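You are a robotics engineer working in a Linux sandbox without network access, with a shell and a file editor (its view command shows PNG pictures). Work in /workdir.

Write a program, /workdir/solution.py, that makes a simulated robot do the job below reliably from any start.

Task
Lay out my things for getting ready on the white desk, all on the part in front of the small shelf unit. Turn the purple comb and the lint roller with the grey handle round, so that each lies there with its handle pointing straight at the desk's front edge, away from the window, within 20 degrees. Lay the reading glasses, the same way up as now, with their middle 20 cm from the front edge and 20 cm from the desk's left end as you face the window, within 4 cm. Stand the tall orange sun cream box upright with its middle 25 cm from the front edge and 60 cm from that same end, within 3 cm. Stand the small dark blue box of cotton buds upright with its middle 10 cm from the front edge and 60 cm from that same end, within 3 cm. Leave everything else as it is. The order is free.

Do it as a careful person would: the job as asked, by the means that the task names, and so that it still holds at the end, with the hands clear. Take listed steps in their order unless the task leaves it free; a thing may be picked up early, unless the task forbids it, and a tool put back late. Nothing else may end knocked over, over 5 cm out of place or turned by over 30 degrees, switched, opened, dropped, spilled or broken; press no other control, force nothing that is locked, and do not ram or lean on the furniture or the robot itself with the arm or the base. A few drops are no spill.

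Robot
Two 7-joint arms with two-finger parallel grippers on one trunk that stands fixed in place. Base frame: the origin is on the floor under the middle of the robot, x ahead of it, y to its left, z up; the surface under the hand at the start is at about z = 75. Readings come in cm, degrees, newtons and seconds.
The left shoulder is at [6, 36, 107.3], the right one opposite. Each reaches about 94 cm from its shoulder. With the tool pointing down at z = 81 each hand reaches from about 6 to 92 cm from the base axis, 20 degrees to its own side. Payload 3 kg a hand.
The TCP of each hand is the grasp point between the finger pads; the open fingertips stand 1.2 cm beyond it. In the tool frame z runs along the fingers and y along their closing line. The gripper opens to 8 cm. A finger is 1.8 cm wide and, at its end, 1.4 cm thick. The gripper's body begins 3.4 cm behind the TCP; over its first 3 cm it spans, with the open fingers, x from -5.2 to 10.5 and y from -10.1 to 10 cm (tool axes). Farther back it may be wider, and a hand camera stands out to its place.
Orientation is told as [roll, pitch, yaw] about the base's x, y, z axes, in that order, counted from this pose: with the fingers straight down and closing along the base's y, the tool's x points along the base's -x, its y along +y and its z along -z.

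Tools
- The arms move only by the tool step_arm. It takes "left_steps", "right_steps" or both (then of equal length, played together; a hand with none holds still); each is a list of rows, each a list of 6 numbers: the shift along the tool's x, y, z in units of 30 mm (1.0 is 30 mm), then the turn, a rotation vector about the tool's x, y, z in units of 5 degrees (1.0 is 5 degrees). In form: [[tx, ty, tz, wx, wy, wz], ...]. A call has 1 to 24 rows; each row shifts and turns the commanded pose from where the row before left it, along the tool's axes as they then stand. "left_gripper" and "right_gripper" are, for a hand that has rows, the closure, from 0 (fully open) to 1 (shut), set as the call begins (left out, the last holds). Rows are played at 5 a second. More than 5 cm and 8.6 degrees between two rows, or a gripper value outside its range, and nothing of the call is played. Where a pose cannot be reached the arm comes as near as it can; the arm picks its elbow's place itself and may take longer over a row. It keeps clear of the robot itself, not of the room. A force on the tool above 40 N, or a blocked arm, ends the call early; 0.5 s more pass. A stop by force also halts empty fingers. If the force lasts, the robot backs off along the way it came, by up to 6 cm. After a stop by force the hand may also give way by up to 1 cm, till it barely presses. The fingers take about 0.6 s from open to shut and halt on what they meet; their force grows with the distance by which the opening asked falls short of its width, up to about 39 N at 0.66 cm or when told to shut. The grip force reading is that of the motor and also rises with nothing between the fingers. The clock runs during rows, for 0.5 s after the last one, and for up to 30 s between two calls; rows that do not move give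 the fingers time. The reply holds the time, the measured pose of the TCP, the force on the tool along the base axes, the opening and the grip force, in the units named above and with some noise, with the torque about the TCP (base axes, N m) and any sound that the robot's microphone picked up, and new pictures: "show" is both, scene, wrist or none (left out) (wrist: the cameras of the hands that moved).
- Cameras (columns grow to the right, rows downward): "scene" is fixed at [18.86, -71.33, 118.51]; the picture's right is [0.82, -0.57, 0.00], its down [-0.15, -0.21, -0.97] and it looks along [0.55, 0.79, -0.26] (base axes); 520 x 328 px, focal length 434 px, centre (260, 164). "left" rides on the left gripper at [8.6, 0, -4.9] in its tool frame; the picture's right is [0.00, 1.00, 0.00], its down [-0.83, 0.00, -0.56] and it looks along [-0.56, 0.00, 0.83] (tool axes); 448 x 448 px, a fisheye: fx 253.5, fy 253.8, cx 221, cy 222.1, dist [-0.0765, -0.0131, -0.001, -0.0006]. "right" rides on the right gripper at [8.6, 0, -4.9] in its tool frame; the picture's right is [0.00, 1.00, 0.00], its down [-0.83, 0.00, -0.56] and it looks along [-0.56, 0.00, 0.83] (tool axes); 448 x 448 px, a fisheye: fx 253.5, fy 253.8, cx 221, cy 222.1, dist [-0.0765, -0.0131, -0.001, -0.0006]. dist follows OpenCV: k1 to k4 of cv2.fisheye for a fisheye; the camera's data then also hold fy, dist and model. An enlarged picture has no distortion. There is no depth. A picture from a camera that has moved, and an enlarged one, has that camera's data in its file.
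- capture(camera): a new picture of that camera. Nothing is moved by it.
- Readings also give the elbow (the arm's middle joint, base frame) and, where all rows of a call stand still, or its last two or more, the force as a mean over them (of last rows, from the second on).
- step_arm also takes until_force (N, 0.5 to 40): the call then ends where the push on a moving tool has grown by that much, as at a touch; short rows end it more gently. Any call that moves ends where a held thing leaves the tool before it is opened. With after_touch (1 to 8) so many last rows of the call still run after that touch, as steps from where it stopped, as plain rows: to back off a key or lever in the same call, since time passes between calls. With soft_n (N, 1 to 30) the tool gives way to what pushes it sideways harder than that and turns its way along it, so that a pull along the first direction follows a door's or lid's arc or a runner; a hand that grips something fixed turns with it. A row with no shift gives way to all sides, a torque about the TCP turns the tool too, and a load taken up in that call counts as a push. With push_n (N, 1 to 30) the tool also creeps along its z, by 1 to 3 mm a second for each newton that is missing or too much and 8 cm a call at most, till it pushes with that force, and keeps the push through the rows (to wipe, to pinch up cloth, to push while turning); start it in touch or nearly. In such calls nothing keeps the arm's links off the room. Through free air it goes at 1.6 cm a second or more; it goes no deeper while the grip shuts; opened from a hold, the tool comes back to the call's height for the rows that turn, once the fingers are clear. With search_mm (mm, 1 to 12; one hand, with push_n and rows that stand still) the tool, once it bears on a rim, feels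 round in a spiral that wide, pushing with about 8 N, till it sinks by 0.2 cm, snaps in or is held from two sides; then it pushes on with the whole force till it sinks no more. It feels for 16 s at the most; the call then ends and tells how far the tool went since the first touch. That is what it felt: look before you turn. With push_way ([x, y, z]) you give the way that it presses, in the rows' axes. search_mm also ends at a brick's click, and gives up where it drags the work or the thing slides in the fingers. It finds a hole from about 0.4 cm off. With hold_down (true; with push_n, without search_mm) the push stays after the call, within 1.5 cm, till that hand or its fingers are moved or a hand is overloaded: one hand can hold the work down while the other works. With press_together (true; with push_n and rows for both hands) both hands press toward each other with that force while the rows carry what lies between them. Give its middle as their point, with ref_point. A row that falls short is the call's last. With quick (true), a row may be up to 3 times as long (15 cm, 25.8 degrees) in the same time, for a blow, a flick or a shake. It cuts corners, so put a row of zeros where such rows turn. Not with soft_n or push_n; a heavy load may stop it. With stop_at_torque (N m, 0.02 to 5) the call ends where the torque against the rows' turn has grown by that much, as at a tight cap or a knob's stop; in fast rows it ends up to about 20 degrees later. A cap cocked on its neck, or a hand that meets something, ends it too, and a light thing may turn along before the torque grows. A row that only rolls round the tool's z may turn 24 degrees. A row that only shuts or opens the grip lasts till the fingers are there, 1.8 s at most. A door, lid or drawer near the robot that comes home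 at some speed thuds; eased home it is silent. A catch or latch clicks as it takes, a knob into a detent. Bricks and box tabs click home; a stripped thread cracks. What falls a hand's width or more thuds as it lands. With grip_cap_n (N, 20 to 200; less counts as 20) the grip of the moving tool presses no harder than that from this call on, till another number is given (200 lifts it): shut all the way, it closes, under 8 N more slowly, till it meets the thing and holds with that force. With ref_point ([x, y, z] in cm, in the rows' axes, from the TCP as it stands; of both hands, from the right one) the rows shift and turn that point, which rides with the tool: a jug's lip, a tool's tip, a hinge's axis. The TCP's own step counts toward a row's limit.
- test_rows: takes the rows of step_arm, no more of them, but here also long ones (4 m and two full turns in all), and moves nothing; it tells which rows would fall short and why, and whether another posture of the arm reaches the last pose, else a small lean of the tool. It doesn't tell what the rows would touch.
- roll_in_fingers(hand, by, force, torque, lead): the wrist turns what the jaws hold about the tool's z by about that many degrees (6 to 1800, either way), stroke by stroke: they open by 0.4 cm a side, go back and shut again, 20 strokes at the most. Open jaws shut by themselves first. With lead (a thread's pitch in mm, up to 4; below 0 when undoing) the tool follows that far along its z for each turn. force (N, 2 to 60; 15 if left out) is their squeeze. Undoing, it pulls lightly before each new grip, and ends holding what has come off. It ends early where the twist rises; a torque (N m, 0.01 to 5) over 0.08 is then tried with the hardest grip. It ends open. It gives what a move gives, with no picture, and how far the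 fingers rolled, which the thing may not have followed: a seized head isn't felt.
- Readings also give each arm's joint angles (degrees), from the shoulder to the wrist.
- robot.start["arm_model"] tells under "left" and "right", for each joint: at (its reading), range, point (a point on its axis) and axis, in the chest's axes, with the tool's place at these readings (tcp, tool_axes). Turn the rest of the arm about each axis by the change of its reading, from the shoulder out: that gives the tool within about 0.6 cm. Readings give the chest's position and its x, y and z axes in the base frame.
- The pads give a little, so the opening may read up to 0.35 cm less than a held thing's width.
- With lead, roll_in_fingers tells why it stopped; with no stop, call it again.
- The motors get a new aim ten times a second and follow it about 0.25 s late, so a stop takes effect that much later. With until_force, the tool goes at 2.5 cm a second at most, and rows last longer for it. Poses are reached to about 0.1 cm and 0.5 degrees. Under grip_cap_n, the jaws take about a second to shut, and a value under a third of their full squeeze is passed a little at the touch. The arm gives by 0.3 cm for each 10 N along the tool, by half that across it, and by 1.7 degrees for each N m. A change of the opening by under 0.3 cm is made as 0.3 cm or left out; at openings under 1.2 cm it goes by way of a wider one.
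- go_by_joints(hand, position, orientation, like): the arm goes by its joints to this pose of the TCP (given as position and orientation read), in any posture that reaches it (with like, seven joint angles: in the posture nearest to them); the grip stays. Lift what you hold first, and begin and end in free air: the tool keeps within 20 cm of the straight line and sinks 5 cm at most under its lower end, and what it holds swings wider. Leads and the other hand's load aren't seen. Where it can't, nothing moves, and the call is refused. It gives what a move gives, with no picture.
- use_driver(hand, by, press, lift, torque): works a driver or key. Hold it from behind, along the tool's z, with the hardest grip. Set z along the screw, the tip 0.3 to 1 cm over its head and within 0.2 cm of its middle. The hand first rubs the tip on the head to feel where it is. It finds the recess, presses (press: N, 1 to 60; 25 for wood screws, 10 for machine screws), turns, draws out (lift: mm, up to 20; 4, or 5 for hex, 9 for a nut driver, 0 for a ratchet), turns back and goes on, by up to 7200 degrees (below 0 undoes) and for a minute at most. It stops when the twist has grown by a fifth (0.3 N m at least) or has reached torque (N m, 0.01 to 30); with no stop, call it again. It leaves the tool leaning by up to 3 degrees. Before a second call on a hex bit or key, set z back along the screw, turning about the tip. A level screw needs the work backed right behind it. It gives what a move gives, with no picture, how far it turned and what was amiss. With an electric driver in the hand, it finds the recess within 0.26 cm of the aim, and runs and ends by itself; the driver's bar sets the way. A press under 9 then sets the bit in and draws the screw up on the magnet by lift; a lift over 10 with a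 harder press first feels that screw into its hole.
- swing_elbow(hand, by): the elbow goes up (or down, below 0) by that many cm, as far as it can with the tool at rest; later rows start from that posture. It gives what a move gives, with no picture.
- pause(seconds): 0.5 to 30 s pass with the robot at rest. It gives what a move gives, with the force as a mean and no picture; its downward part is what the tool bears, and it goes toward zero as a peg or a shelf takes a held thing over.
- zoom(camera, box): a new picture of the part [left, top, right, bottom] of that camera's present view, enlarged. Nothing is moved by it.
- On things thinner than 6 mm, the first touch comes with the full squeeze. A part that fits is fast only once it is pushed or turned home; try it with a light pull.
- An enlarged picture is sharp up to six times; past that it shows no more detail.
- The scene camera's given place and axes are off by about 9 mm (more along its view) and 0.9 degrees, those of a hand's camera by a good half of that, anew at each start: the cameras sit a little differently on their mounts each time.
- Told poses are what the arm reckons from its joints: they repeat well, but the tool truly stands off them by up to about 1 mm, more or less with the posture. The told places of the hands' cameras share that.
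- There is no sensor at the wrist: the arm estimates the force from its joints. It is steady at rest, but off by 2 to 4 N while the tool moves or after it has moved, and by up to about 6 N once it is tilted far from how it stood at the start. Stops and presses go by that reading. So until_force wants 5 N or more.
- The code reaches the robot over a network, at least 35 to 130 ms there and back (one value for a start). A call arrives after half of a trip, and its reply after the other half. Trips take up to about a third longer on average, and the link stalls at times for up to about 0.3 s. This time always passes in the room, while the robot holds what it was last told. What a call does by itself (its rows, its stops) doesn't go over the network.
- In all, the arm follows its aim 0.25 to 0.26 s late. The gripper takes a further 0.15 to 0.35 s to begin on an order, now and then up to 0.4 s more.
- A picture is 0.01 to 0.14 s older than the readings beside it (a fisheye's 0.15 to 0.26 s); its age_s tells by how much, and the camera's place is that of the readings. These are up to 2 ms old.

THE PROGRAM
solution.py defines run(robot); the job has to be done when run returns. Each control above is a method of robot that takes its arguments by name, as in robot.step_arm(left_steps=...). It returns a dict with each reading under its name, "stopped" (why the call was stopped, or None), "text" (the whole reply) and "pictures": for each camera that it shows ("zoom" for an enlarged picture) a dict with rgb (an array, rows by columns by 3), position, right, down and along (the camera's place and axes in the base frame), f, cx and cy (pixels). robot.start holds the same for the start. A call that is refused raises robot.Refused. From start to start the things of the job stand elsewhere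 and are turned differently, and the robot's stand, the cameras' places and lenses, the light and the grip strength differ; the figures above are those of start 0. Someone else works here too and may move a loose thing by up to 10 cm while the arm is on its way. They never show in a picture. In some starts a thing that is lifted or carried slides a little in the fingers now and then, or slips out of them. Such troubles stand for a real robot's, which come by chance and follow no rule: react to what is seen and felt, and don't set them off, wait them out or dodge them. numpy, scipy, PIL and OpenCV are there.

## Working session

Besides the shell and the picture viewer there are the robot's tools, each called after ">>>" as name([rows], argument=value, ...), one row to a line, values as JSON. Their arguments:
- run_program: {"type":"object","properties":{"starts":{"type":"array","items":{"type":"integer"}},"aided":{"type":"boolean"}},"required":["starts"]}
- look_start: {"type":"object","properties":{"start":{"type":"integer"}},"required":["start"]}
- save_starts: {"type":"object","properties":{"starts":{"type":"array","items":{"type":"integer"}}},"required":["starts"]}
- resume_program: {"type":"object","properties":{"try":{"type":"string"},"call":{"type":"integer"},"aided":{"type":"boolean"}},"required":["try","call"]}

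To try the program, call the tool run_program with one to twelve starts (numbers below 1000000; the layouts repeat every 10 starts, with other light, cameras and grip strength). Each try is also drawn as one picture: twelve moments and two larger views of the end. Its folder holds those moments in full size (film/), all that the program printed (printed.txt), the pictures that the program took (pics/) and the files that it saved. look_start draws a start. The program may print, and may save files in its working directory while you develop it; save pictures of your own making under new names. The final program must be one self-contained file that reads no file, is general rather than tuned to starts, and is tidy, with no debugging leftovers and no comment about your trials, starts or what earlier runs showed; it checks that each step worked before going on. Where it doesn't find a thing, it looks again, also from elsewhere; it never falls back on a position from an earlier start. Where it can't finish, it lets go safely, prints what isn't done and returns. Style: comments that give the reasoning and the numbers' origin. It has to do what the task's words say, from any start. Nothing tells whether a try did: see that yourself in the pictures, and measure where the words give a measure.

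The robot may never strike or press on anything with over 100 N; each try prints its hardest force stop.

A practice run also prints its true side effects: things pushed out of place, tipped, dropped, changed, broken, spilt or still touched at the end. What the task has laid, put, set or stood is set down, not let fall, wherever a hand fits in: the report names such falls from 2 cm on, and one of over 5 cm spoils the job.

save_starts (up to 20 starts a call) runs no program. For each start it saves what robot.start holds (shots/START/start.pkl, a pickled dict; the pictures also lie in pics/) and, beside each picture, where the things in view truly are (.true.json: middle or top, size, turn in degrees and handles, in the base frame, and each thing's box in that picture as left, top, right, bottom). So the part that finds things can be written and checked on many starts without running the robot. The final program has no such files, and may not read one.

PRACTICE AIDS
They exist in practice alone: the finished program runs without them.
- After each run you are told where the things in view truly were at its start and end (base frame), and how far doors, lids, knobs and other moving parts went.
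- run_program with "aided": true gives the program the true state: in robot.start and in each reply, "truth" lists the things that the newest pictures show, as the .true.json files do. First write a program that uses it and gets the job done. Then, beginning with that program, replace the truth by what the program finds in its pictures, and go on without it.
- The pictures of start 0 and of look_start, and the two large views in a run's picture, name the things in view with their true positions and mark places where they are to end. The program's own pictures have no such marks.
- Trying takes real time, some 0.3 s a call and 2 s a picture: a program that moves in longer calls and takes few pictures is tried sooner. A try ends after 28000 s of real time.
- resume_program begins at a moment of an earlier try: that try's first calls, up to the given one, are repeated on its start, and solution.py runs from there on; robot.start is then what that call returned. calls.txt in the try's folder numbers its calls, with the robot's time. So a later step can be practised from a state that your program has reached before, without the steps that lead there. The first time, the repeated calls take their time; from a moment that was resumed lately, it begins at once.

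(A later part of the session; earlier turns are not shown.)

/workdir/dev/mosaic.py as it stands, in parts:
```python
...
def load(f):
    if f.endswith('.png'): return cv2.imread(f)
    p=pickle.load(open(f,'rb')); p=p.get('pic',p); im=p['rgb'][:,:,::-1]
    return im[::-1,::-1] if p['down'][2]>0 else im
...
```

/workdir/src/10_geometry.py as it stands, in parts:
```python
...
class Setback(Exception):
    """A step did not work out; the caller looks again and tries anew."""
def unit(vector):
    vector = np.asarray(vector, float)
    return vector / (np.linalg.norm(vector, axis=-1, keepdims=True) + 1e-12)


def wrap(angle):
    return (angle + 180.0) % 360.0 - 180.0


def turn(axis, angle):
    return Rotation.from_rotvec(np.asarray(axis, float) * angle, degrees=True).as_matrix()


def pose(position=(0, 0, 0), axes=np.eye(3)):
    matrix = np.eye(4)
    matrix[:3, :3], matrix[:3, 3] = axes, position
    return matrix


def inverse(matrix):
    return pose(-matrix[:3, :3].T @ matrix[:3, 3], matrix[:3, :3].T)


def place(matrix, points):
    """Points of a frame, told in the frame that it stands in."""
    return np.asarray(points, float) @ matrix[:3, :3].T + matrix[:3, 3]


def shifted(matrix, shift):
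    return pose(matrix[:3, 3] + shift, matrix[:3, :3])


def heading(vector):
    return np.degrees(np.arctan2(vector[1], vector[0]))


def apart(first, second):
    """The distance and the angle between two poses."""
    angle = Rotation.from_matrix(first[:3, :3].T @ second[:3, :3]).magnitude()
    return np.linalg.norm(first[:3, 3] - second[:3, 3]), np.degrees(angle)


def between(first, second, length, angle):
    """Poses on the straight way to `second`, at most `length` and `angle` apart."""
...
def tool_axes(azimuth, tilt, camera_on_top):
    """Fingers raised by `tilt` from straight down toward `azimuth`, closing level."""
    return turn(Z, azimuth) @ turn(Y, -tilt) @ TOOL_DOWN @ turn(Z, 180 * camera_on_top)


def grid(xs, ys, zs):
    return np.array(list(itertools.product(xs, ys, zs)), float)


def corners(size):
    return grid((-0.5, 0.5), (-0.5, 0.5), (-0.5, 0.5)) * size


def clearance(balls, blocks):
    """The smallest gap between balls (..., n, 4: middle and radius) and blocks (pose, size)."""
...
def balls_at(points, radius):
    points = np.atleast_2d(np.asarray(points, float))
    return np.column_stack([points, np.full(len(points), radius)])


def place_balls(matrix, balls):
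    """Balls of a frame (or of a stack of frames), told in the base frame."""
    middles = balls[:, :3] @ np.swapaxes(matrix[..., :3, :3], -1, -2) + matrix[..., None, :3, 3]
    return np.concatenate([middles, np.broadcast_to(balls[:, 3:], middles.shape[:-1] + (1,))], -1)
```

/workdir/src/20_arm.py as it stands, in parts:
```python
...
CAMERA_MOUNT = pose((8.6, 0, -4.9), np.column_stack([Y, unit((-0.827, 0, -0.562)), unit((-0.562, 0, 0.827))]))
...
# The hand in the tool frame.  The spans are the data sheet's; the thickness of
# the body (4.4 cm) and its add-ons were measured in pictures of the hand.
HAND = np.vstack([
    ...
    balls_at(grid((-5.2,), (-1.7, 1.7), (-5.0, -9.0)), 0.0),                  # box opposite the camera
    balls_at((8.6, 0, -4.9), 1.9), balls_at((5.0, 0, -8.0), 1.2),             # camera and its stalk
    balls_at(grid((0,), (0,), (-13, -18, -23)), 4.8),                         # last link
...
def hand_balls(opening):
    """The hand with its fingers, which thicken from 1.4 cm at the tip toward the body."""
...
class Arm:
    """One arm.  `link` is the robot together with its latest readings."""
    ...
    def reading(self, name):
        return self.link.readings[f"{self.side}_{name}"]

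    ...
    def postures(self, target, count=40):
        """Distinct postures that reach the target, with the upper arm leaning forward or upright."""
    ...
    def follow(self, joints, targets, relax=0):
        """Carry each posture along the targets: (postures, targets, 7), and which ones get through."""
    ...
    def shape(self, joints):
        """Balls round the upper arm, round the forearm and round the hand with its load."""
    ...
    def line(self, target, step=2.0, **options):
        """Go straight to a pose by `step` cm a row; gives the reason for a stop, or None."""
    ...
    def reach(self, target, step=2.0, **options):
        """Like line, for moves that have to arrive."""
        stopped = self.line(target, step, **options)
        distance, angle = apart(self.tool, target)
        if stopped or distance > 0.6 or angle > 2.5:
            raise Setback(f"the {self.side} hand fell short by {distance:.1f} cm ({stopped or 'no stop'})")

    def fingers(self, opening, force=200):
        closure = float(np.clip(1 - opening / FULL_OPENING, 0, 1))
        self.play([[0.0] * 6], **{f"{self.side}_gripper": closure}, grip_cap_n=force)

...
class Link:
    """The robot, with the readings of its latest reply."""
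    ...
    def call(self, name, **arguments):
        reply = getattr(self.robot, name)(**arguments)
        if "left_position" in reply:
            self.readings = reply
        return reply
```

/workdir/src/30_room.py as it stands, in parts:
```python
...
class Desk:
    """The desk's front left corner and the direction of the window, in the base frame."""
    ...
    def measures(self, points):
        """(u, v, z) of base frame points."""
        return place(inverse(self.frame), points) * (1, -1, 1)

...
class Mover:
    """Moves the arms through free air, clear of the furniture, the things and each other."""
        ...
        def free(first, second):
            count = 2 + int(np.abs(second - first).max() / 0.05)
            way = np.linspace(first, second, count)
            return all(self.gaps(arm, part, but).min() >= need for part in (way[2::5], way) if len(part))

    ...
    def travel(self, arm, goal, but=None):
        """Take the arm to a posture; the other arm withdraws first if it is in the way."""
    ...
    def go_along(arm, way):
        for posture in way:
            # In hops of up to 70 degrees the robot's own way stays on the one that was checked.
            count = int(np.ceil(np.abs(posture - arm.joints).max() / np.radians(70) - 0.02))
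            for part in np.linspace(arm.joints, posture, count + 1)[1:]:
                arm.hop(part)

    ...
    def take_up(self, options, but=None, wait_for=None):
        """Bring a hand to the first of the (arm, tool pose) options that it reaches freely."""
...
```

```bash
cd /workdir; cat > src/40_view.py <<'EOF'
# ----------------------------------------------------------------------------
# Pictures.
# ----------------------------------------------------------------------------

class View:
    """A picture with its camera.  Pixel coordinates are whole at pixel middles."""

    def __init__(self, picture, arm=None):
        self.rgb = np.ascontiguousarray(picture["rgb"])
        axes = np.column_stack([picture["right"], picture["down"], picture["along"]])
        self.frame = pose(picture["position"], Rotation.from_matrix(axes).as_matrix())
        self.focal = np.array([picture["f"], picture.get("fy", picture["f"])])
        self.centre = np.array([picture["cx"], picture["cy"]]) - 0.5
        self.lens = np.asarray(picture["dist"]) if picture.get("model") == "fisheye" else None
        self.free = np.ones(self.rgb.shape[:2], np.uint8)  # where the own hand hides nothing
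        if arm is not None:
            if arm.camera_error is not None:
                self.frame = self.frame @ arm.camera_error
            self.tool, self.opening = arm.tool, arm.opening
            self.mask_hand()

    @property
    def origin(self):
        return self.frame[:3, 3]

    def project(self, points):
        """Pixels of base frame points; far outside the picture for those behind the camera."""
        local = (np.asarray(points, float) - self.origin) @ self.frame[:3, :3]
        across, depth = local[..., :2], local[..., 2:]
        if self.lens is None:
            flat = np.where(depth > 0.1, across / np.maximum(depth, 0.1), 30.0)
        else:
            radius = np.linalg.norm(across, axis=-1, keepdims=True) + 1e-9
            angle = np.arctan2(radius, depth)
            bent = angle * (1 + sum(k * angle ** (2 * i + 2) for i, k in enumerate(self.lens)))
            flat = np.where(angle < 1.2, across * bent / radius, 30.0)
        return flat * self.focal + self.centre

    def rays(self, pixels):
        """Directions in the base frame through pixels."""
        flat = (np.asarray(pixels, float) - self.centre) / self.focal
        if self.lens is not None:
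            bent = np.linalg.norm(flat, axis=-1, keepdims=True) + 1e-9
            angle = bent
            for _ in range(8):
                angle = np.minimum(bent / (1 + sum(k * angle ** (2 * i + 2) for i, k in enumerate(self.lens))), 1.4)
            flat = flat * np.tan(angle) / bent
        return unit(np.concatenate([flat, np.ones_like(flat[..., :1])], -1)) @ self.frame[:3, :3].T

    def mask_hand(self):
        """Strike out the hand's body, its fingers and the fisheye's black corners."""
        rows, columns = self.free.shape
        rays = self.rays(np.stack(np.meshgrid(np.arange(columns), np.arange(rows)), -1))
        in_tool = rays @ self.tool[:3, :3]
        self.free[np.arctan2(-in_tool[..., 0], in_tool[..., 2]) > np.radians(73)] = 0  # the body begins at 77
        if self.lens is not None:
            self.free[rays @ self.frame[:3, 2] < np.cos(np.radians(56))] = 0
        slack = 0.5 if self.lens is not None else 0.25
        for side in (-1, 1):
            inner = self.opening / 2 - slack
            tip = grid((-0.9 - slack, 0.9 + slack), side * np.array([inner, inner + 1.4 + 2 * slack]), (1.2 + slack,))
            root = grid((-1.1 - slack, 1.1 + slack), side * np.array([inner, inner + 2.8 + 2 * slack]), (-2, -3.4))
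            outline = self.project(place(self.tool, np.vstack([tip, root])))
            cv2.fillConvexPoly(self.free, cv2.convexHull(outline.round().astype(np.int32)), 0)

    def sees(self, points):
        return lookup(self.free, self.project(points), cv2.INTER_NEAREST) > 0

    def sample(self, image, points):
        return lookup(image, self.project(points))


def lookup(image, pixels, method=cv2.INTER_LINEAR):
    """An image's values at pixels (..., 2); zero outside."""
    flat = pixels.reshape(-1, 2).astype(np.float32)
    padded = np.zeros((-(-len(flat) // 1024) * 1024, 2), np.float32)  # remap wants a picture-like map
    padded[:len(flat)] = flat
    values = cv2.remap(image, padded.reshape(-1, 1024, 2), None, method)
    return values.reshape((-1,) + image.shape[2:])[:len(flat)].reshape(pixels.shape[:-1] + image.shape[2:])


def tool_looking(camera, target, roll):
    """The tool pose with its camera at a place, looking at a target.

    The fingers lie to the side of the picture that faces `roll`, a direction.
    """
    along = unit(np.asarray(target) - camera)
    right = unit(np.cross(roll, along))
    return pose(camera, np.column_stack([right, np.cross(along, right), along])) @ inverse(CAMERA_MOUNT)


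EOF
cat > src/60_things.py <<'EOF'
# ----------------------------------------------------------------------------
# The five things: their shapes, how to take them and where they belong.  A
# thing's frame sits in its middle, x along its length, z up as it should stand.
# ----------------------------------------------------------------------------

@dataclass
class Grasp:
    tool: np.ndarray      # where the fingers shut, in the base frame
    held: np.ndarray      # the tool in the thing's frame, once the pads have squared the thing
    width: float          # of the thing between the pads
    opening: float        # of the fingers on the way in
    standoff: np.ndarray  # from the grasp back to where the hand takes its last look
    cost: float = 0.0
    rise: float = 0.0     # straight up before the thing is free to move sideways
    in_tray: bool = False  # a tight fit worked out by hand, finer than the shelf's rough blocks


class Thing:
    force = 20       # the gentlest grip there is
    spot = None      # (u, v) that the task names
    tolerance = 0.0

    def __init__(self, name, size, desk):
        self.name, self.size, self.desk = name, np.array(size, float), desk
        self.pose = None
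        self.done = False

    def blocks(self, at=None):
        at = self.pose if at is None else at
        return [] if at is None else [(at, self.size)]

    def balls(self):
        """The thing as balls in its own frame, for keeping it clear while it is carried."""
        steps = [np.linspace(-side / 2, side / 2, 2 + int(side / 3)) for side in self.size]
        return balls_at(grid(*steps), 0.0)

    def foot(self, at=None):
        return place(self.pose if at is None else at, corners(self.size))[:, 2].min()

    def on_desk(self):
        return self.foot() < DESK_Z + 1.5

    def upright(self):
        return self.pose[2, 2] > np.cos(np.radians(15))

    def standing(self, u, v, azimuth):
        return pose(self.desk.at(u, v, DESK_Z + self.size[2] / 2), turn(Z, azimuth))

    def miss(self):
        return np.linalg.norm(self.desk.measures(self.pose[:3, 3])[:2] - self.spot)

    def laid_out(self, others):
        # A third of the task's tolerance is left for errors in finding the desk's edges.
        return self.on_desk() and self.upright() and self.miss() < self.tolerance * 2 / 3

    def goals(self, grasp, others):
        """(cost, pose) at the named spot; the heading is free, square to the desk preferred."""
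        if self.upright():
            now = heading(self.pose[:3, 0])
            square = self.desk.azimuth + 90 * np.round(wrap(now - self.desk.azimuth) / 90)
        else:
            square = self.desk.azimuth + 90
        swings = (0, 20, -20, 40, -40, 65, -65, 90, -90, 180, 150, -150)
        return [(abs(swing) / 20 if self.upright() else 0, self.standing(*self.spot, square + swing))
                for swing in swings]


class HandledThing(Thing):
    """Lies on the desk with its handle along +x and is to point that at the front edge."""

    lanes = ()  # v of its places, the best first; they leave the three named spots free

    def aim(self):
        return abs(wrap(heading(self.pose[:3, 0]) - self.desk.azimuth - 180))

    def laid_out(self, others):
        outline = self.desk.measures(place(self.pose, corners(self.size)))
        inside = (outline[:, :2] > 2.5).all() and (outline[:, :2] < (SHELF_FRONT - 1, DESK_WIDTH - 3)).all()
        return self.on_desk() and inside and self.aim() < 12 and self.leaves_room(self.pose, others, -1.5)

    def leaves_room(self, at, others, margin):
        """Whether the hand still gets at the things that are yet to be laid out, and at their spots."""
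        wanted = [thing.elbow_room() for thing in others if not thing.done]
        return all(clearance(balls, self.blocks(at)) > margin for balls in wanted if balls is not None)

    def goals(self, grasp, others):
        # u = 16 is the middle of the free strip of desk; 13.5 is for an arm at the end of its reach.
        places = [(2.0 * rank + extra, self.standing(u, v, self.desk.azimuth + 180))
                  for rank, v in enumerate(self.lanes) for extra, u in ((0, 16.0), (1, 13.8))]
        return [(cost, at) for cost, at in places if self.leaves_room(at, others, 0.8)]

    def grasps_at(self, points, width, opening):
        """From above across the handle; leaning along the handle only where reach calls for it."""
        options = []
        for (rank, point), tilt, flipped in itertools.product(enumerate(points), (0, 12, -12, 22, -22), (0, 1)):
            sag = FINGERTIP * (np.cos(np.radians(tilt)) - 1) + FINGER_WIDTH / 2 * abs(np.sin(np.radians(tilt)))
            held = pose(point + sag * Z, tool_axes(0, tilt, flipped))
            options.append(Grasp(self.pose @ held, held, width, opening, 12 * Z, 2 * rank + abs(tilt) / 2))
        return options


class Comb(HandledThing):
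    lanes = (31.0, 29.5, 33.0, 51.5, 69.0, 72.0, 8.0, 37.0, 41.0, 46.0)
    HANDLE_WIDTH = 1.2

    def __init__(self, desk):
        super().__init__("purple comb", (14.0, 2.4, 0.4), desk)
        self.spine_side = 1  # the side of its frame's y on which back and handle run

    def grasps(self):
        # 4 mm thin: the fingertips have to be down on the desk.
        across = self.spine_side * (self.size[1] - self.HANDLE_WIDTH) / 2
        points = [np.array([along, across, FINGERTIP - self.size[2] / 2 + 0.1]) for along in (2.2, 4.5)]
        return self.grasps_at(points, self.HANDLE_WIDTH, 4.0)

    def elbow_room(self):
        return None if self.pose is None else place_balls(self.grasps()[0].tool, hand_balls(4.0))


class Roller(HandledThing):
    force = 200  # held behind its weight, it needs the full grip
    lanes = (46.0, 48.5, 43.0, 40.0, 37.0, 72.0, 34.0, 6.5)
    ROLL_LENGTH, HANDLE_WIDTH = 10.0, 2.3

    def __init__(self, desk):
        super().__init__("lint roller", (21.7, 5.1, 5.1), desk)

    def blocks(self, at=None):
        at = self.pose if at is None else at
        if at is None:
            return []
        handle = self.size[0] - self.ROLL_LENGTH
        return [(at @ pose((-handle / 2, 0, 0)), (self.ROLL_LENGTH, *self.size[1:])),
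                (at @ pose((self.ROLL_LENGTH / 2, 0, 0)), (handle, 2.8, 2.8))]

    def grasps(self):
        # By the handle, close to the roll; 3 mm over the axis keeps the hand's body off the roll.
        options = self.grasps_at([np.array([along, 0, 0.3]) for along in (1.6, 4.0)], self.HANDLE_WIDTH, 5.5)
        return [grasp for grasp in options if clearance(place_balls(grasp.tool, HAND), self.blocks()) > 0.3]

    def elbow_room(self):
        return None if self.pose is None else place_balls(self.pose @ pose((1.6, 0, 0.3), TOOL_DOWN), hand_balls(5.5))


class Glasses(Thing):
    spot, tolerance = (20.0, 20.0), 4.0

    def __init__(self, desk):
        super().__init__("reading glasses", (13.0, 2.3, 2.9), desk)

    def elbow_room(self):
        return balls_at(self.desk.at(*self.spot), 8.5)

    def grasps(self):
        """From above at the bridge, pinching the front against the folded temples.

        Tilting along the frame gives reach; beyond 33 degrees the hand's body meets the frame.
        """
        options = []
        point = np.array([0, 0, self.size[2] / 2 - 1.0])
        for tilt, way, flipped in itertools.product((0, 12, 20, 26, 32), (0, 180), (0, 1)):
            held = pose(point, tool_axes(way, tilt, flipped))
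            tool = self.pose @ held
            if tilt or not way:
                options.append(Grasp(tool, held, 1.7, 5.0, -8 * tool[:3, 2], tilt / 5, rise=3.0))
        return options


class Box(Thing):
    force, tolerance = 30, 3.0

    def __init__(self, name, size, spot, desk):
        super().__init__(name, size, desk)
        self.spot = spot

    def elbow_room(self):
        return balls_at(self.desk.at(*self.spot), self.size[0] / 2 + 3.5)

    def facing(self):
        """0 or 180: the turn that makes the frame's y point toward the window."""
        return 0 if self.pose[:3, 1] @ self.desk.inward > 0 else 180

    def grasps(self):
        if self.on_desk():
            return []
        return self.tray_grasps()


class TallBox(Box):
    def __init__(self, desk):
        super().__init__("orange sun cream box", (4.2, 2.8, 14.2), (25.0, 60.0), desk)

    def tray_grasps(self):
        """By its narrow sides near the top, from the front and above, the camera on top."""
        options = []
        for cost, tilt in ((0, 50), (0.5, 55), (1.5, 60), (3, 65)):
            axes = tool_axes(90, tilt, True)
            held = pose(axes=turn(Z, self.facing())) @ pose((0, -0.3, self.size[2] / 2 - 1.3), axes)
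            tool = self.pose @ held
            options.append(Grasp(tool, held, self.size[0], 6.4, -8 * tool[:3, 2], cost, rise=5.2, in_tray=True))
        return options


class WideBox(Box):
    def __init__(self, desk):
        super().__init__("blue box of cotton buds", (7.2, 2.6, 7.8), (10.0, 60.0), desk)

    def tray_grasps(self):
        """By its narrow sides, level from the front: the chest beside it is taller than the box."""
        front = pose(axes=turn(Z, self.facing()))
        point = (0, -self.size[1] / 2 + 0.1, self.size[2] / 2 - 1.0)
        held = front @ pose(point, tool_axes(90, 86, True))
        tool = self.pose @ front @ pose(point, tool_axes(85, 86, True))
        standoff = -6 * (self.pose @ front)[:3, 1]
        return [Grasp(tool, held, self.size[0], FULL_OPENING, standoff, rise=5.0, in_tray=True)]


EOF
cat > src/70_plan.py <<'EOF'
# ----------------------------------------------------------------------------
# Choosing an arm, a grasp, a place and the postures in between.
# ----------------------------------------------------------------------------

HOVER = 3.0  # a thing is this far over the desk before it is lowered by touch


@dataclass
class Plan:
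    cost: float
    arm: Arm
    grasp: Grasp
    goal: np.ndarray    # the thing's pose at its place
    ready: np.ndarray   # posture at the grasp's standoff
    carry: list         # postures from the lifted thing to the hover over its place


def lift_way(thing, grasp, desk):
    """Tool poses that free the thing: straight up, and off the shelf toward the front."""
    way = [shifted(grasp.tool, max(grasp.rise, HOVER) * Z)]
    if not thing.on_desk():
        depth = desk.measures(place(thing.pose, corners(thing.size)))[:, 0].max()
        way.append(shifted(way[0], -max(0.0, depth - SHELF_FRONT + 4) * desk.inward))
    return way


def carry_ways(start, lowered):
    """(cost, tool poses) from a lifted grasp to the hover over its place: low ways first."""
    hover = shifted(lowered, HOVER * Z)
    swing = Rotation.from_matrix(hover[:3, :3] @ start[:3, :3].T).as_rotvec(degrees=True)
    for (rank, height), other_way in itertools.product(enumerate((0, 4, 9, 15, 21)), (0, 1)):
        end = shifted(hover, height * Z)
        begin = shifted(start, max(0.0, end[2, 3] - start[2, 3]) * Z)
        marks = [start, begin, end, hover]
        if other_way:  # the wrist may have room only for the longer turn
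            if np.linalg.norm(swing) < 100 or abs(swing[2]) < 0.9 * np.linalg.norm(swing):
                continue
            halfway = turn(swing, 0.5) @ turn(Z, 180) @ start[:3, :3]
            marks.insert(2, pose((begin[:3, 3] + end[:3, 3]) / 2, halfway))
        yield 1.5 * rank + other_way, [step for first, second in zip(marks, marks[1:])
                                       if max(apart(first, second)) > 0.01 for step in between(first, second, 4, 15)]


def retreat_from(tool):
    """Back along the fingers until they are off the thing, then up."""
    back = shifted(tool, -5 * tool[:3, 2])
    return [back, shifted(back, 6 * Z)]


def plan_transfer(mover, thing):
    """The cheapest way to bring a thing to its place, all of it checked for reach and room."""
    others = [each for each in mover.things if each is not thing]
    obstacles = mover.obstacles(thing)

    def room(tools, balls, blocks=obstacles):
        return clearance(place_balls(np.array(tools), balls), blocks).min()

    def strain(arm, way):
        """A cost for coming near joint limits; prohibitive for postures that are not safe."""
        spare = arm.spare(way).min(1)
        gaps = mover.gaps(arm, way[:, ::2].reshape(-1, 7), thing, hand=False, other_arm=False)
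        safe = (spare > 4) & (gaps.reshape(len(way), -1).min(1) > 1.0)
        return np.where(safe, np.maximum(0, 18 - spare) ** 2 / 25, np.inf)

    best = Plan(np.inf, None, None, None, None, None)
    for grasp in sorted(thing.grasps(), key=lambda grasp: grasp.cost):
        if grasp.cost + 3 >= best.cost:  # 3: about the least that travel and posture add
            break
        open_hand = hand_balls(grasp.opening)
        way_in = between(grasp.tool, shifted(grasp.tool, grasp.standoff), 4, 15)
        lifts = [grasp.tool] + lift_way(thing, grasp, mover.desk)
        way_up = [step for first, second in zip(lifts, lifts[1:]) for step in between(first, second, 4, 15)]
        if not grasp.in_tray and room([grasp.tool] + way_in, open_hand) < 0.05:
            continue
        loaded = np.vstack([hand_balls(grasp.width), place_balls(inverse(grasp.held), thing.balls())])
        for arm in mover.arms:
            joints = arm.postures(grasp.tool)
            if not len(joints):
                continue
            coming, comes = arm.follow(joints, way_in)
            rising, rises = arm.follow(joints, way_up)
            pick = strain(arm, np.concatenate([joints[:, None], coming, rising], 1))
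            pick += grasp.cost + np.linalg.norm(coming[:, -1] - arm.joints, axis=1) * 0.7
            keep = [i for i in np.argsort(pick) if comes[i] and rises[i] and pick[i] < best.cost][:6]
            for goal_cost, goal in sorted(thing.goals(grasp, others), key=lambda goal: goal[0]) if keep else ():
                if pick[keep[0]] + goal_cost >= best.cost:
                    break
                lowered = goal @ grasp.held
                leaving = [lowered] + retreat_from(lowered)
                if (room(leaving, open_hand) < 0.05 or room(leaving, HAND) < 0.7
                        or room([goal], thing.balls(), [b for each in others for b in each.blocks()]) < 1.0):
                    continue
                tried = 0
                for way_cost, way in carry_ways(lifts[-1], lowered):
                    if tried == 2 or pick[keep[0]] + goal_cost + way_cost >= best.cost:
                        break
                    if room(way, loaded) < 1.5:
                        continue
                    tried += 1
                    carrying, carries = arm.follow(rising[keep, -1], way, relax=3)
                    ending, ends = arm.follow(carrying[:, -1], leaving)
                    cost = pick[keep] + goal_cost + way_cost + strain(arm, np.concatenate([carrying, ending], 1))
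                    cost[~(carries & ends)] = np.inf
                    i = int(np.argmin(cost))
                    if cost[i] < best.cost:
                        best = Plan(cost[i], arm, grasp, goal, coming[keep[i], -1], list(carrying[i]))
    return best if best.arm else None


EOF
cat > dev/t4.py <<'EOF'
import sys,glob,json,pickle,time
src=''.join(open(f).read() for f in sorted(glob.glob('src/[1-7]*.py')))
exec(src)
np.set_printoptions(precision=0,suppress=True,linewidth=200)
class R: pass
for s in map(int,sys.argv[1:]):
    r=R(); r.start=pickle.load(open(f'shots/{s}/start.pkl','rb')); link=Link(r)
    arms=[Arm(link,h) for h in('left','right')]; m=Mover(arms)
    th={}
    for c in ['scene','left','right']:
        for t in json.load(open(f'shots/{s}/pics/000_{c}.true.json'))['things']: th[t['name']]=t
    t=th['window desk top']; a=t['yaw']+90
    m.desk=d=Desk(np.array(t['top'])-turn(Z,a)@[16.7,-39,0],a)
    m.things=[Roller(d),Comb(d),Glasses(d),WideBox(d),TallBox(d)]
    for x,n in zip(m.things,['lint roller','purple comb','reading glasses','blue cotton bud box','orange sun cream box']):
        x.pose=pose(th[n]['centre'],turn(Z,th[n]['yaw']+180*(n=='lint roller')))
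    print('START',s)
    for x in m.things:
        t0=time.time(); p=plan_transfer(m,x)
        if p is None: print(x.name,'NO PLAN %.1fs'%(time.time()-t0)); continue
        print('%-12s'%x.name[:12],p.arm.side[0],'cost %.1f g %.1f'%(p.cost,p.grasp.cost),'camtop',int(p.grasp.tool[2,0]>0.01),d.measures(p.goal[:3,3])[:2],'%4.0f'%wrap(heading(p.goal[:3,0])-a),np.degrees(p.ready),np.degrees(p.carry[-1]),len(p.carry),'%.1fs'%(time.time()-t0))
        x.pose=p.goal; x.done=True
EOF
python3 dev/t4.py 0 1 2 3 4 5 6 7 8 9
```

```text
START 0
lint roller  l cost 1.1 g 0.0 camtop 0 [16. 46.] -180 [ 25.  43.  17.  82. -14.  57. -20.] [   7.   54.   32.   84.  -33.   51. -130.] 8 0.2s
purple comb  l cost 0.8 g 0.0 camtop 0 [16. 31.] -180 [ 12.  31.  11. 105.  -8.  45.  -9.] [ -10.   46.   34.  103.  -37.   42. -136.] 10 0.1s
reading glas l cost 8.7 g 4.0 camtop 0 [20. 20.]  -25 [  5.  44.   9.  52.   9.  72. -51.] [  9.  39.   3. 112.  18.  10. -32.] 8 0.2s
blue box of  r cost 1.8 g 0.0 camtop 1 [10. 60.]  -90 [  36.   47.   -7.   81. -124.   45.  -37.] [  45.   31.  -15.  137. -147.   71.   -1.] 8 0.1s
orange sun c l cost 2.5 g 0.0 camtop 1 [25. 60.]  -90 [  36.   42.  -17.   74.  -27.   22. -131.] [  51.   63.  -22.   60.  -36.   26. -104.] 7 0.1s
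START 1
lint roller  l cost 4.1 g 0.0 camtop 0 [16. 48.] -180 [ -21.   10.    8.  134.   -2.   36. -147.] [ 22.  26. -28. 132.  27.  27.  18.] 12 0.2s
purple comb  l cost 1.8 g 0.0 camtop 0 [16. 31.] -180 [ -12.    1.  -10.  150.    0.   29. -118.] [ -29.   17.    2.  149.   -2.   14. -160.] 3 0.1s
reading glas l cost 5.6 g 0.0 camtop 0 [20. 20.]    0 [-26.  10. -10.  98.   2.  72. -51.] [-29.  20. -11. 142.  12.  19.  -6.] 8 0.4s
blue box of  l cost 3.0 g 0.0 camtop 1 [10. 60.]  -90 [  34.   21.  -49.  134. -148.   51.   -2.] [  52.   38.  -29.  130. -101.   66.  -12.] 8 0.1s
orange sun c l cost 1.9 g 0.0 camtop 1 [25. 60.]  -90 [-17.   5.  -9. 123. -73.  14. -94.] [ -6.  26.   3. 114. -93.  32. -57.] 7 0.1s
START 2
lint roller  r cost 2.9 g 0.0 camtop 0 [16. 48.] -180 [18. 40. 12. 86. -9. 55. 16.] [  -9.   48.   37.  100.  -38.   46. -134.] 11 0.2s
purple comb  r cost 2.4 g 0.0 camtop 0 [16. 31.] -180 [29. 60.  7. 53. -7. 68. 57.] [  14.   60.   31.   75.  -34.   54. -128.] 14 0.8s
reading glas l cost 13.0 g 4.0 camtop 0 [20. 20.]  -25 [  7.  49.  14.  44.   3.  74. -45.] [ 11.  41.   4. 110.   9.  10. -20.] 8 0.3s
blue box of  l cost 2.0 g 0.0 camtop 1 [10. 60.]  -90 [  41.   49.  -14.   78. -133.   36.  -27.] [  62.   58.   -7.   82. -110.   62.  -35.] 8 0.1s
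orange sun c r cost 2.4 g 0.0 camtop 1 [25. 60.]  -90 [  22.   41.    2.   73.  -46.   26. -122.] [  18.   36.  -12.   96. -123.    2.  -47.] 7 0.1s
START 3
lint roller  l cost 1.5 g 0.0 camtop 0 [16. 46.] -180 [ 20.  38.  27.  95. -20.  52. -97.] [  15.   50.   27.   89.  -28.   48. -126.] 2 0.1s
purple comb  l cost 1.0 g 0.0 camtop 0 [16. 31.] -180 [ 12.  25.  18. 116. -11.  41. -49.] [  -3.   42.   31.  110.  -34.   38. -131.] 7 0.1s
reading glas l cost 6.5 g 2.4 camtop 0 [20. 20.]  -25 [  9.  40.  13.  56.  -0.  76. -42.] [ 12.  35.   3. 117.   1.  16. -11.] 8 0.2s
blue box of  l cost 1.9 g 0.0 camtop 1 [10. 60.]  -90 [  42.   41.  -10.   92. -136.   43.  -26.] [  63.   54.   -3.   90. -110.   68.  -33.] 8 0.1s
orange sun c l cost 1.8 g 0.0 camtop 1 [25. 60.]  -90 [  21.   37.   11.   78.  -60.   32. -110.] [ 39.  61.   9.  58. -70.  41. -91.] 7 0.1s
START 4
lint roller  r cost 0.8 g 0.0 camtop 0 [16. 46.] -180 [ 23.  35.  14.  95. -10.  51.   6.] [   1.   52.   35.   90.  -36.   49. -131.] 10 0.2s
purple comb  r cost 1.2 g 0.0 camtop 0 [16. 31.] -180 [34. 60.  9. 53. -8. 67. 42.] [  22.   66.   28.   62.  -30.   59. -129.] 12 0.2s
reading glas l cost 8.4 g 4.0 camtop 0 [20. 20.]  -25 [  4.  44.  11.  52.   8.  72. -50.] [  8.  39.   4. 112.  16.  10. -31.] 8 0.2s
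blue box of  r cost 2.0 g 0.0 camtop 1 [10. 60.]  -90 [  54.   52.  -32.   79. -112.   35.  -31.] [  68.   38.  -36.  135. -142.   63.    9.] 8 0.1s
orange sun c l cost 2.3 g 0.0 camtop 1 [25. 60.]  -90 [  36.   42.  -17.   74.  -27.   22. -131.] [  51.   63.  -22.   60.  -36.   26. -104.] 7 0.1s
START 5
lint roller  r cost 2.1 g 0.0 camtop 0 [16. 46.] -180 [15. 33.  2. 98. -1. 49. 75.] [ -15.   49.   41.  102.  -43.   47. -133.] 16 0.1s
purple comb  r cost 1.1 g 0.0 camtop 0 [16. 31.] -180 [ 23.  46.  13.  79. -11.  56.  14.] [   6.   56.   34.   84.  -37.   51. -128.] 11 0.1s
reading glasses NO PLAN 0.2s
blue box of  l cost 2.2 g 0.0 camtop 1 [10. 60.]  -90 [  22.   54.   19.   72. -139.   46.  -45.] [  50.   66.   14.   69. -120.   71.  -46.] 8 0.1s
orange sun c r cost 2.1 g 0.0 camtop 1 [25. 60.]  -90 [  15.   36.    5.   80.  -50.   22. -121.] [   3.   35.    0.   98. -131.    4.  -47.] 7 0.1s
START 6
lint roller  r cost 0.8 g 0.0 camtop 0 [16. 46.] -180 [ 16.  28.   9. 106.  -6.  46.  -4.] [  -9.   45.   34.  102.  -35.   43. -137.] 10 0.2s
purple comb  r cost 0.9 g 0.0 camtop 0 [16. 31.] -180 [ 27.  42.  12.  85. -10.  54.  10.] [   7.   56.   33.   85.  -36.   50. -128.] 10 0.2s
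reading glasses NO PLAN 0.2s
blue box of  l cost 2.2 g 0.0 camtop 1 [10. 60.]  -90 [  22.   54.   18.   72. -139.   46.  -46.] [  50.   66.   14.   69. -120.   71.  -46.] 8 0.1s
orange sun c r cost 1.9 g 0.0 camtop 1 [25. 60.]  -90 [  15.   37.    5.   80.  -50.   22. -122.] [   3.   35.    0.   98. -131.    4.  -47.] 7 0.1s
START 7
lint roller  r cost 1.6 g 0.0 camtop 0 [16. 46.] -180 [  2.  34.  32. 102. -23.  50. -87.] [  -6.   42.   36.  108.  -37.   41. -129.] 4 0.1s
purple comb  r cost 1.2 g 0.0 camtop 0 [16. 31.] -180 [ 27.  43.  15.  85. -12.  54.  45.] [   8.   56.   38.   88.  -42.   51. -119.] 12 0.1s
reading glas l cost 6.6 g 2.4 camtop 0 [20. 20.]  -25 [ 10.  40.  11.  56.   1.  76. -42.] [ 14.  35.   2. 117.   3.  16. -13.] 8 0.2s
blue box of  l cost 1.9 g 0.0 camtop 1 [10. 60.]  -90 [  42.   41.  -11.   92. -136.   43.  -26.] [  63.   54.   -3.   90. -110.   68.  -33.] 8 0.1s
orange sun c l cost 1.9 g 0.0 camtop 1 [25. 60.]  -90 [  16.   38.   18.   77.  -64.   34. -109.] [ 37.  62.  15.  58. -75.  43. -90.] 7 0.1s
START 8
lint roller  l cost 0.9 g 0.0 camtop 0 [16. 46.] -180 [27. 40. 12. 86. -9. 55. 41.] [   8.   54.   37.   88.  -39.   52. -121.] 12 0.1s
purple comb  r cost 1.6 g 0.0 camtop 0 [16. 31.] -180 [ 24.  35.  23. 100. -18.  48. -99.] [  19.   51.   24.   89.  -26.   46. -127.] 2 0.1s
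reading glas l cost 6.9 g 2.4 camtop 0 [20. 20.]  -25 [ 11.  40.   9.  56.   2.  76. -43.] [ 15.  35.   1. 117.   5.  16. -14.] 8 0.2s
blue box of  l cost 2.0 g 0.0 camtop 1 [10. 60.]  -90 [  42.   41.  -10.   92. -136.   43.  -25.] [  63.   54.   -3.   90. -110.   68.  -33.] 8 0.1s
orange sun c r cost 2.0 g 0.0 camtop 1 [25. 60.]  -90 [  28.   31.   -5.   87.  -50.   22. -115.] [  18.   29.   -9.  107. -133.    7.  -37.] 7 0.1s
START 9
lint roller  r cost 0.7 g 0.0 camtop 0 [16. 46.] -180 [ 12.  28.  10. 107.  -7.  46.  22.] [ -16.   42.   40.  113.  -41.   41. -130.] 12 0.2s
purple comb  r cost 0.9 g 0.0 camtop 0 [16. 31.] -180 [ 22.  39.  16.  91. -13.  51. -15.] [   5.   50.   34.   97.  -37.   45. -124.] 9 0.1s
reading glas l cost 6.8 g 2.4 camtop 0 [20. 20.]  -25 [ 14.  46.  12.  45.  -1.  80. -38.] [ 18.  37.   2. 113.   0.  18.  -6.] 8 0.1s
blue box of  l cost 1.9 g 0.0 camtop 1 [10. 60.]  -90 [  42.   45.   -7.   84. -130.   43.  -32.] [  63.   60.   -1.   77. -108.   68.  -40.] 8 0.1s
orange sun c r cost 1.9 g 0.0 camtop 1 [25. 60.]  -90 [   4.   29.   20.   91.  -67.   25. -109.] [ -11.   28.   17.  111. -136.   12.  -47.] 7 0.2s
```

```bash
cd /workdir; cat > dev/t5.py <<'EOF'
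import sys,glob,json,pickle,time
exec(''.join(open(f).read() for f in sorted(glob.glob('src/[1-7]*.py'))))
np.set_printoptions(precision=0,suppress=True,linewidth=200)
class R: pass
r=R(); r.start=pickle.load(open(f'shots/5/start.pkl','rb')); link=Link(r)
arm=Arm(link,'left')
G=pose((85.2,5.3,104.35),turn(Z,-60))
for fl in (0,1):
  for yaw in (0,10,20):
    for lean in (0,6,12):
        out=[]
        for tilt in (12,20,26,32):
            T=G@pose(axes=turn(Z,yaw)@turn(X,lean)@tool_axes(0,tilt,fl))
            q=arm.postures(T,80)
            if not len(q): out.append('   -   '); continue
            w,ok=arm.follow(q,[shifted(T,2.0*Z)])
            s=np.minimum(arm.spare(q),np.where(ok,arm.spare(w[:,0]),-1)); i=np.argmax(s)
            out.append('%3.0f/%3.0f'%(s[i],np.degrees(q[i,2])))
        print('flip',fl,'yaw',yaw,'lean',lean,out)
EOF
python3 dev/t5.py
```

```text
flip 0 yaw 0 lean 0 ['   -   ', '   -   ', ' 14/ 30', ' 26/ 30']
flip 0 yaw 0 lean 6 ['   -   ', ' 10/  9', ' 25/ 11', ' 33/ 29']
flip 0 yaw 0 lean 12 ['   -   ', ' 23/ 10', ' 32/ 11', ' 38/ 14']
flip 0 yaw 10 lean 0 ['   -   ', ' -1/  9', ' 22/ 10', ' 33/ 27']
flip 0 yaw 10 lean 6 ['   -   ', ' 15/  8', ' 29/ 10', ' 37/ 12']
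flip 0 yaw 10 lean 12 ['   -   ', ' 24/  8', ' 34/ 10', ' 41/ 12']
flip 0 yaw 20 lean 0 ['   -   ', '  9/  8', ' 27/  9', ' 36/ 11']
flip 0 yaw 20 lean 6 ['   -   ', ' 17/  8', ' 31/  9', ' 39/ 10']
flip 0 yaw 20 lean 12 ['   -   ', ' 23/-11', ' 34/ -9', ' 41/ -5']
flip 1 yaw 0 lean 0 ['   -   ', '   -   ', '  2/107', '  6/104']
flip 1 yaw 0 lean 6 ['   -   ', '  1/106', '  6/104', '  8/-75']
flip 1 yaw 0 lean 12 ['   -   ', '  6/102', '  8/101', ' 12/-73']
flip 1 yaw 10 lean 0 ['   -   ', ' -1/ 50', ' 14/ 76', ' 16/ 76']
flip 1 yaw 10 lean 6 ['   -   ', ' 12/ 73', ' 17/ 74', ' 18/ 74']
flip 1 yaw 10 lean 12 ['   -   ', ' 17/ 72', ' 19/ 72', ' 21/ 72']
flip 1 yaw 20 lean 0 ['   -   ', '  9/ 15', ' 23/ 72', ' 30/ 72']
flip 1 yaw 20 lean 6 ['   -   ', ' 16/ 32', ' 27/ 71', ' 32/ 71']
flip 1 yaw 20 lean 12 ['   -   ', ' 20/ 32', ' 30/ 69', ' 34/ 69']
```

```bash
cd /workdir; python3 - <<'EOF'
import re
s=open('src/20_arm.py').read()
s=s.replace("balls_at((8.6, 0, -4.9), 1.9), balls_at((5.0, 0, -8.0), 1.2), ","balls_at((9.2, 0, -5.9), 1.8), balls_at((5.0, 0, -8.0), 1.2), ")
open('src/20_arm.py','w').write(s)
s=open('src/60_things.py').read()
old=s[s.index("        options = []\n        point = np.array([0, 0, self.size[2] / 2 - 1.0])"):s.index("class Box(Thing)")]
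new='''        options = []
        point = np.array([0, 0, self.size[2] / 2 - 1.0])
        for tilt, way, skew, flipped in itertools.product((0, 12, 20, 26, 32), (0, 180), (0, 12, -12), (0, 1)):
            held = pose(point, tool_axes(way, tilt, flipped))
            tool = self.pose @ pose(point, tool_axes(way + skew, tilt, flipped))
            back = -np.sin(np.radians(tilt)) * 11 * self.pose[:3, :3] @ turn(Z, way) @ X
            if tilt or not (way or skew):
                options.append(Grasp(tool, held, 1.7, 5.0, back + 6 * Z, tilt / 5 + abs(skew) / 2, rise=3.0))
        return options


'''
s=s.replace(old,new)
open('src/60_things.py','w').write(s)
EOF
cat > src/80_job.py <<'EOF'
# ----------------------------------------------------------------------------
# The job.
# ----------------------------------------------------------------------------

TOUCH = 6.0  # N; the force estimate is off by up to 4 N while the hand moves


class Job:
    def __init__(self, robot):
        self.link = Link(robot)
        self.arms = [Arm(self.link, side) for side in ("left", "right")]
        self.mover = Mover(self.arms)
        self.desk, self.things = None, []

    # Looking

    def picture(self, arm, subject=None):
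        """A picture from the hand at rest; enlarged on the subject's points if there are any."""
        self.link.call("pause", seconds=0.5)  # a picture may be 0.26 s old
        if subject is None:
            return View(self.link.call("capture", camera=arm.side)["pictures"][arm.side], arm)
        whole = View(self.link.robot.start["pictures"][arm.side])
        whole.frame = arm.tool @ CAMERA_MOUNT
        pixels = np.clip(whole.project(subject), 30, 418)  # the fisheye's rim enlarges badly
        half = np.clip(np.ptp(pixels, axis=0).max() / 2, 40, 170)  # 40: as far as enlarging stays sharp
        middle = np.clip((pixels.min(0) + pixels.max(0)) / 2, 30 + half, 418 - half)
        box = [int(round(edge)) for edge in (*(middle - half), *(middle + half))]
        return View(self.link.call("zoom", camera=arm.side, box=box)["pictures"]["zoom"], arm)

    def nearer_first(self, point):
        return sorted(self.arms, key=lambda arm: np.linalg.norm(arm.shoulder - point))

    def look_from(self, camera, target, arms=None):
        """Bring a hand's camera to a place, looking at a target; gives that arm or None."""
        ahead = unit(unit(target - camera) * (1, 1, 0) + 0.3 * self.desk.inward)
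        rolls = [turn(Z, swing) @ ahead + 0.5 * Z for swing in (0, 40, -40)]
        options = [(arm, tool_looking(camera, target, way * roll))
                   for way in (1, -1) for roll in rolls for arm in arms or self.nearer_first(camera)]
        return self.mover.take_up(options)

    def calibrate(self, arm):
        v = 18 if arm.side == "left" else 64
        options = [(arm, pose(self.desk.at(u, v, 92), tool_axes(self.desk.azimuth + swing, 60, True)))
                   for u in (15, 12) for swing in (0, 20, -20, 40, -40)]
        if self.mover.take_up(options):
            self.picture(arm, place(arm.tool, grid((-1.5, 1.5), (-6, 6), (-1.5, 2))))
        arm.camera_error = np.eye(4)

    def survey(self):
        self.desk = self.mover.desk = find_desk(self)
        self.things = self.mover.things = [Roller(self.desk), Comb(self.desk), Glasses(self.desk),
                                           WideBox(self.desk), TallBox(self.desk)]
        arm = self.look_from(self.desk.at(4, 34, 120), self.desk.at(14, 36))
        view = self.picture(arm)
        for thing in self.things[:2]:
            thing.pose = thing.find([view])

    def locate(self, thing):
        if thing.pose is None or not thing.on_desk():
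            arm = self.look_from(self.desk.at(14, 36, 117), self.desk.at(36, 36, 100))
            view = self.picture(arm, self.desk.at(*grid((30, 42), (21, 52), (94, 106)).T))
            for each in self.things[2:]:
                if not each.done:
                    each.pose = each.find([view])
        if thing.pose is None:
            raise Setback("not found")

    def close_look(self, thing, arm):
        view = self.picture(arm, place(thing.pose, corners(thing.size + 5)))
        return thing.find([view], thing.pose)

    # Handling

    def transfer(self, thing):
        plan = plan_transfer(self.mover, thing)
        if plan is None:
            raise Setback("no way to take it")
        arm, grasp = plan.arm, plan.grasp
        if arm.camera_error is None:
            self.calibrate(arm)
        if abs(arm.opening - grasp.opening) > 0.3:
            arm.fingers(grasp.opening)
        self.mover.travel(arm, plan.ready)
        seen = self.close_look(thing, arm)
        if seen is None:
            thing.pose = None
            raise Setback("it is gone")
        distance, angle = apart(seen, thing.pose)
        tool = seen @ inverse(thing.pose) @ grasp.tool
        thing.pose = seen
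        if distance > 1.5 or angle > 10:
            raise Setback("it has moved")
        grasp.tool = tool
        arm.reach(shifted(tool, 0.5 * grasp.standoff))
        self.close_look(thing, arm)
        if isinstance(thing, Comb):
            arm.reach(shifted(tool, 0.5 * Z), 1.0, until_force=10)
            stopped = arm.line(shifted(tool, -0.5 * Z), 0.1, until_force=TOUCH)
            print('touch', stopped, arm.tool[2, 3], arm.reading('wrist_force'))
            arm.line(shifted(arm.tool, 0.1 * Z))
        else:
            arm.reach(tool, 0.5, until_force=8)
        self.close_look(thing, arm)
        arm.fingers(0, thing.force)
        print('grip', arm.opening, arm.reading('grip_force'), apart(arm.tool, tool))
        if abs(arm.opening - grasp.width) > 0.8:
            raise Setback("missed it")
        arm.load = place_balls(inverse(grasp.held), thing.balls())
        first, *rest = lift_way(thing, grasp, self.desk)
        thing.pose = None
        arm.reach(first, 0.7, until_force=12)
        for target in rest:
            arm.reach(target)
        self.picture(arm, place(arm.tool, arm.load[:, :3]))
        way = plan.carry
        self.mover.go_along(arm, way[2:-1:3] + way[-1:])
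        self.picture(arm, place(arm.tool, arm.load[:, :3]))
        lowered = plan.goal @ grasp.held
        if isinstance(thing, Box):
            self.watch(thing, arm, plan)
        arm.reach(shifted(lowered, 0.8 * Z), 0.5, until_force=TOUCH)
        stopped = arm.line(shifted(lowered, -0.6 * Z), 0.1, until_force=TOUCH)
        print('down', stopped, arm.tool[2, 3] - lowered[2, 3], arm.reading('wrist_force'), arm.opening)
        arm.fingers(grasp.opening)
        arm.load = np.zeros((0, 4))
        thing.pose = plan.goal
        for target in retreat_from(arm.tool):
            arm.reach(target)
        thing.pose = self.close_look(thing, arm)
        thing.done = True

    def watch(self, thing, arm, plan):
        other = self.mover.other(arm)
        target = plan.goal[:3, 3] + HOVER * Z
        side = arm.tool[:3, 1] * np.sign(arm.tool[:3, 1] @ (other.shoulder - target))
        for swing, distance in ((0, 34), (25, 34), (-25, 34), (45, 38), (-45, 38)):
            camera = target + distance * turn(Z, swing) @ side + 14 * Z
            if self.look_from(camera, target, [other]):
                self.picture(other, target + corners(np.full(3, 18)))
                return

    def run(self):
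        self.survey()
        for thing in self.things:
            for attempt in range(3):
                try:
                    self.locate(thing)
                    self.transfer(thing)
                    break
                except Setback as setback:
                    print(f"{thing.name}: {setback}")
                    self.recover(thing)
        arm = self.look_from(self.desk.at(4, 34, 120), self.desk.at(14, 36))
        self.picture(arm)

    def recover(self, thing):
        for arm in self.arms:
            if len(arm.load) or arm.opening < 1:
                print('recover', arm.opening, self.desk.measures(arm.tool[:3, 3]))
                self.picture(arm)
                self.link.call("capture", camera="scene")
                arm.fingers(8)
                arm.load = np.zeros((0, 4))
                for target in retreat_from(arm.tool):
                    arm.line(target)
                arm = self.look_from(self.desk.at(4, 34, 120), self.desk.at(14, 36))
                view = self.picture(arm)
                thing.pose = thing.find([view])


def run(robot):
    Job(robot).run()
EOF
cat > dev/hooks.py <<'EOF'


# ======================= development hooks =======================
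import pickle as _pickle, inspect as _inspect, time as _time
_LOG = []
_TRUTH = {}
_NAMES = {'blue box of cotton buds': 'blue cotton bud box'}
_MAIN = ['lint roller', 'purple comb', 'reading glasses', 'blue cotton bud box', 'orange sun cream box']
_JOB = []
def _note_truth(reply):
    for t in reply.get('truth') or []:
        key = t['name'] + (' %d' % round(_JOB[0].desk.measures(np.array(t['centre']))[1] / 5) if 'clip' in t['name'] and _JOB and _JOB[0].desk else '')
        old = _TRUTH.get(key)
        if old and 'centre' in t and 'yaw' in t:
            d = np.linalg.norm(np.array(old['centre']) - t['centre'])
            if d > 0.15 or abs(wrap(old['yaw'] - t['yaw'])) > 1.5 or abs(old.get('tilt', 0) - t.get('tilt', 0)) > 1.5:
                m = _JOB[0].desk.measures(np.array(t['centre'])) if _JOB and _JOB[0].desk else t['centre']
                print('   [truth]', key, np.round(m, 1), 'yaw', t['yaw'], 'tilt', t.get('tilt'), 'moved %.1f' % d)
        _TRUTH[key] = t
_call = Link.call
def _logged(self, name, **kw):
    reply = _call(self, name, **kw)
    if reply.get('stopped'): print('   [stop]', name, reply['stopped'])
    _note_truth(reply)
    for cam, pic in (reply.get('pictures') or {}).items():
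        stack = [f.function for f in _inspect.stack()[1:7]]
        thing = next((f.frame.f_locals['thing'].name for f in _inspect.stack()[1:7] if 'thing' in f.frame.f_locals), None)
        p = dict(pic); p['rgb'] = cv2.imencode('.png', pic['rgb'])[1].tobytes()
        side = kw.get('camera')
        arm = next((a for a in _JOB[0].arms if a.side == side), None) if _JOB else None
        _LOG.append(dict(pic=p, side=side, stack=stack, thing=thing, truth=reply.get('truth'), error=None if arm is None else arm.camera_error,
                         state={k: v for k, v in self.readings.items() if k not in ('pictures', 'text', 'truth', 'arm_model')}))
    return reply
Link.call = _logged
def _true_pose(name):
    t = _TRUTH.get(_NAMES.get(name, name))
    return None if t is None else pose(t['centre'], turn(Z, t['yaw'] + 180 * (name == 'lint roller')))
def _true_desk(job):
    t = _TRUTH['window desk top']; a = t['yaw'] + 90
    return Desk(np.array(t['top']) - turn(Z, a) @ [16.7, -39, 0], a)
if USE_TRUTH:
    find_desk = _true_desk
    for _c in (Roller, Comb, Glasses, Box, WideBox, TallBox):
        _c.find = lambda self, views, near=None: _true_pose(self.name)
def run(robot):
    np.set_printoptions(precision=2, suppress=True, linewidth=200)
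    job = Job(robot); _JOB.append(job)
    _note_truth(robot.start)
    try:
        job.run()
    finally:
        start = dict(robot.start)
        _pickle.dump(dict(start=start, log=_LOG), open('log.pkl', 'wb'))
        print('cpu %.0f s' % _time.process_time())
EOF
cat > build.sh <<'EOF'
#!/bin/bash
# build.sh final | dev | truth
cd /workdir
cat src/[0-9]*.py > solution.py
if [ "$1" != final ]; then
  echo "USE_TRUTH = $([ "$1" = truth ] && echo True || echo False)" >> solution.py
  cat dev/hooks.py >> solution.py
fi
python3 -m py_compile solution.py && wc -l solution.py
EOF
chmod +x build.sh; ./build.sh truth; python3 dev/t4.py 5 2 | grep -a -i "read"
```

```text
1127 solution.py
reading glas l cost 10.5 g 5.2 camtop 0 [20. 20.]  -50 [  9.  41.  12.  60.  11.  60. -48.] [  4.  44.  16. 107.  24.  10. -59.] 8 0.2s
reading glas l cost 8.2 g 5.2 camtop 0 [20. 20.]  -50 [  1.  39.  16.  66.  10.  59. -51.] [ -4.  43.  19. 110.  22.  10. -63.] 8 0.2s
```

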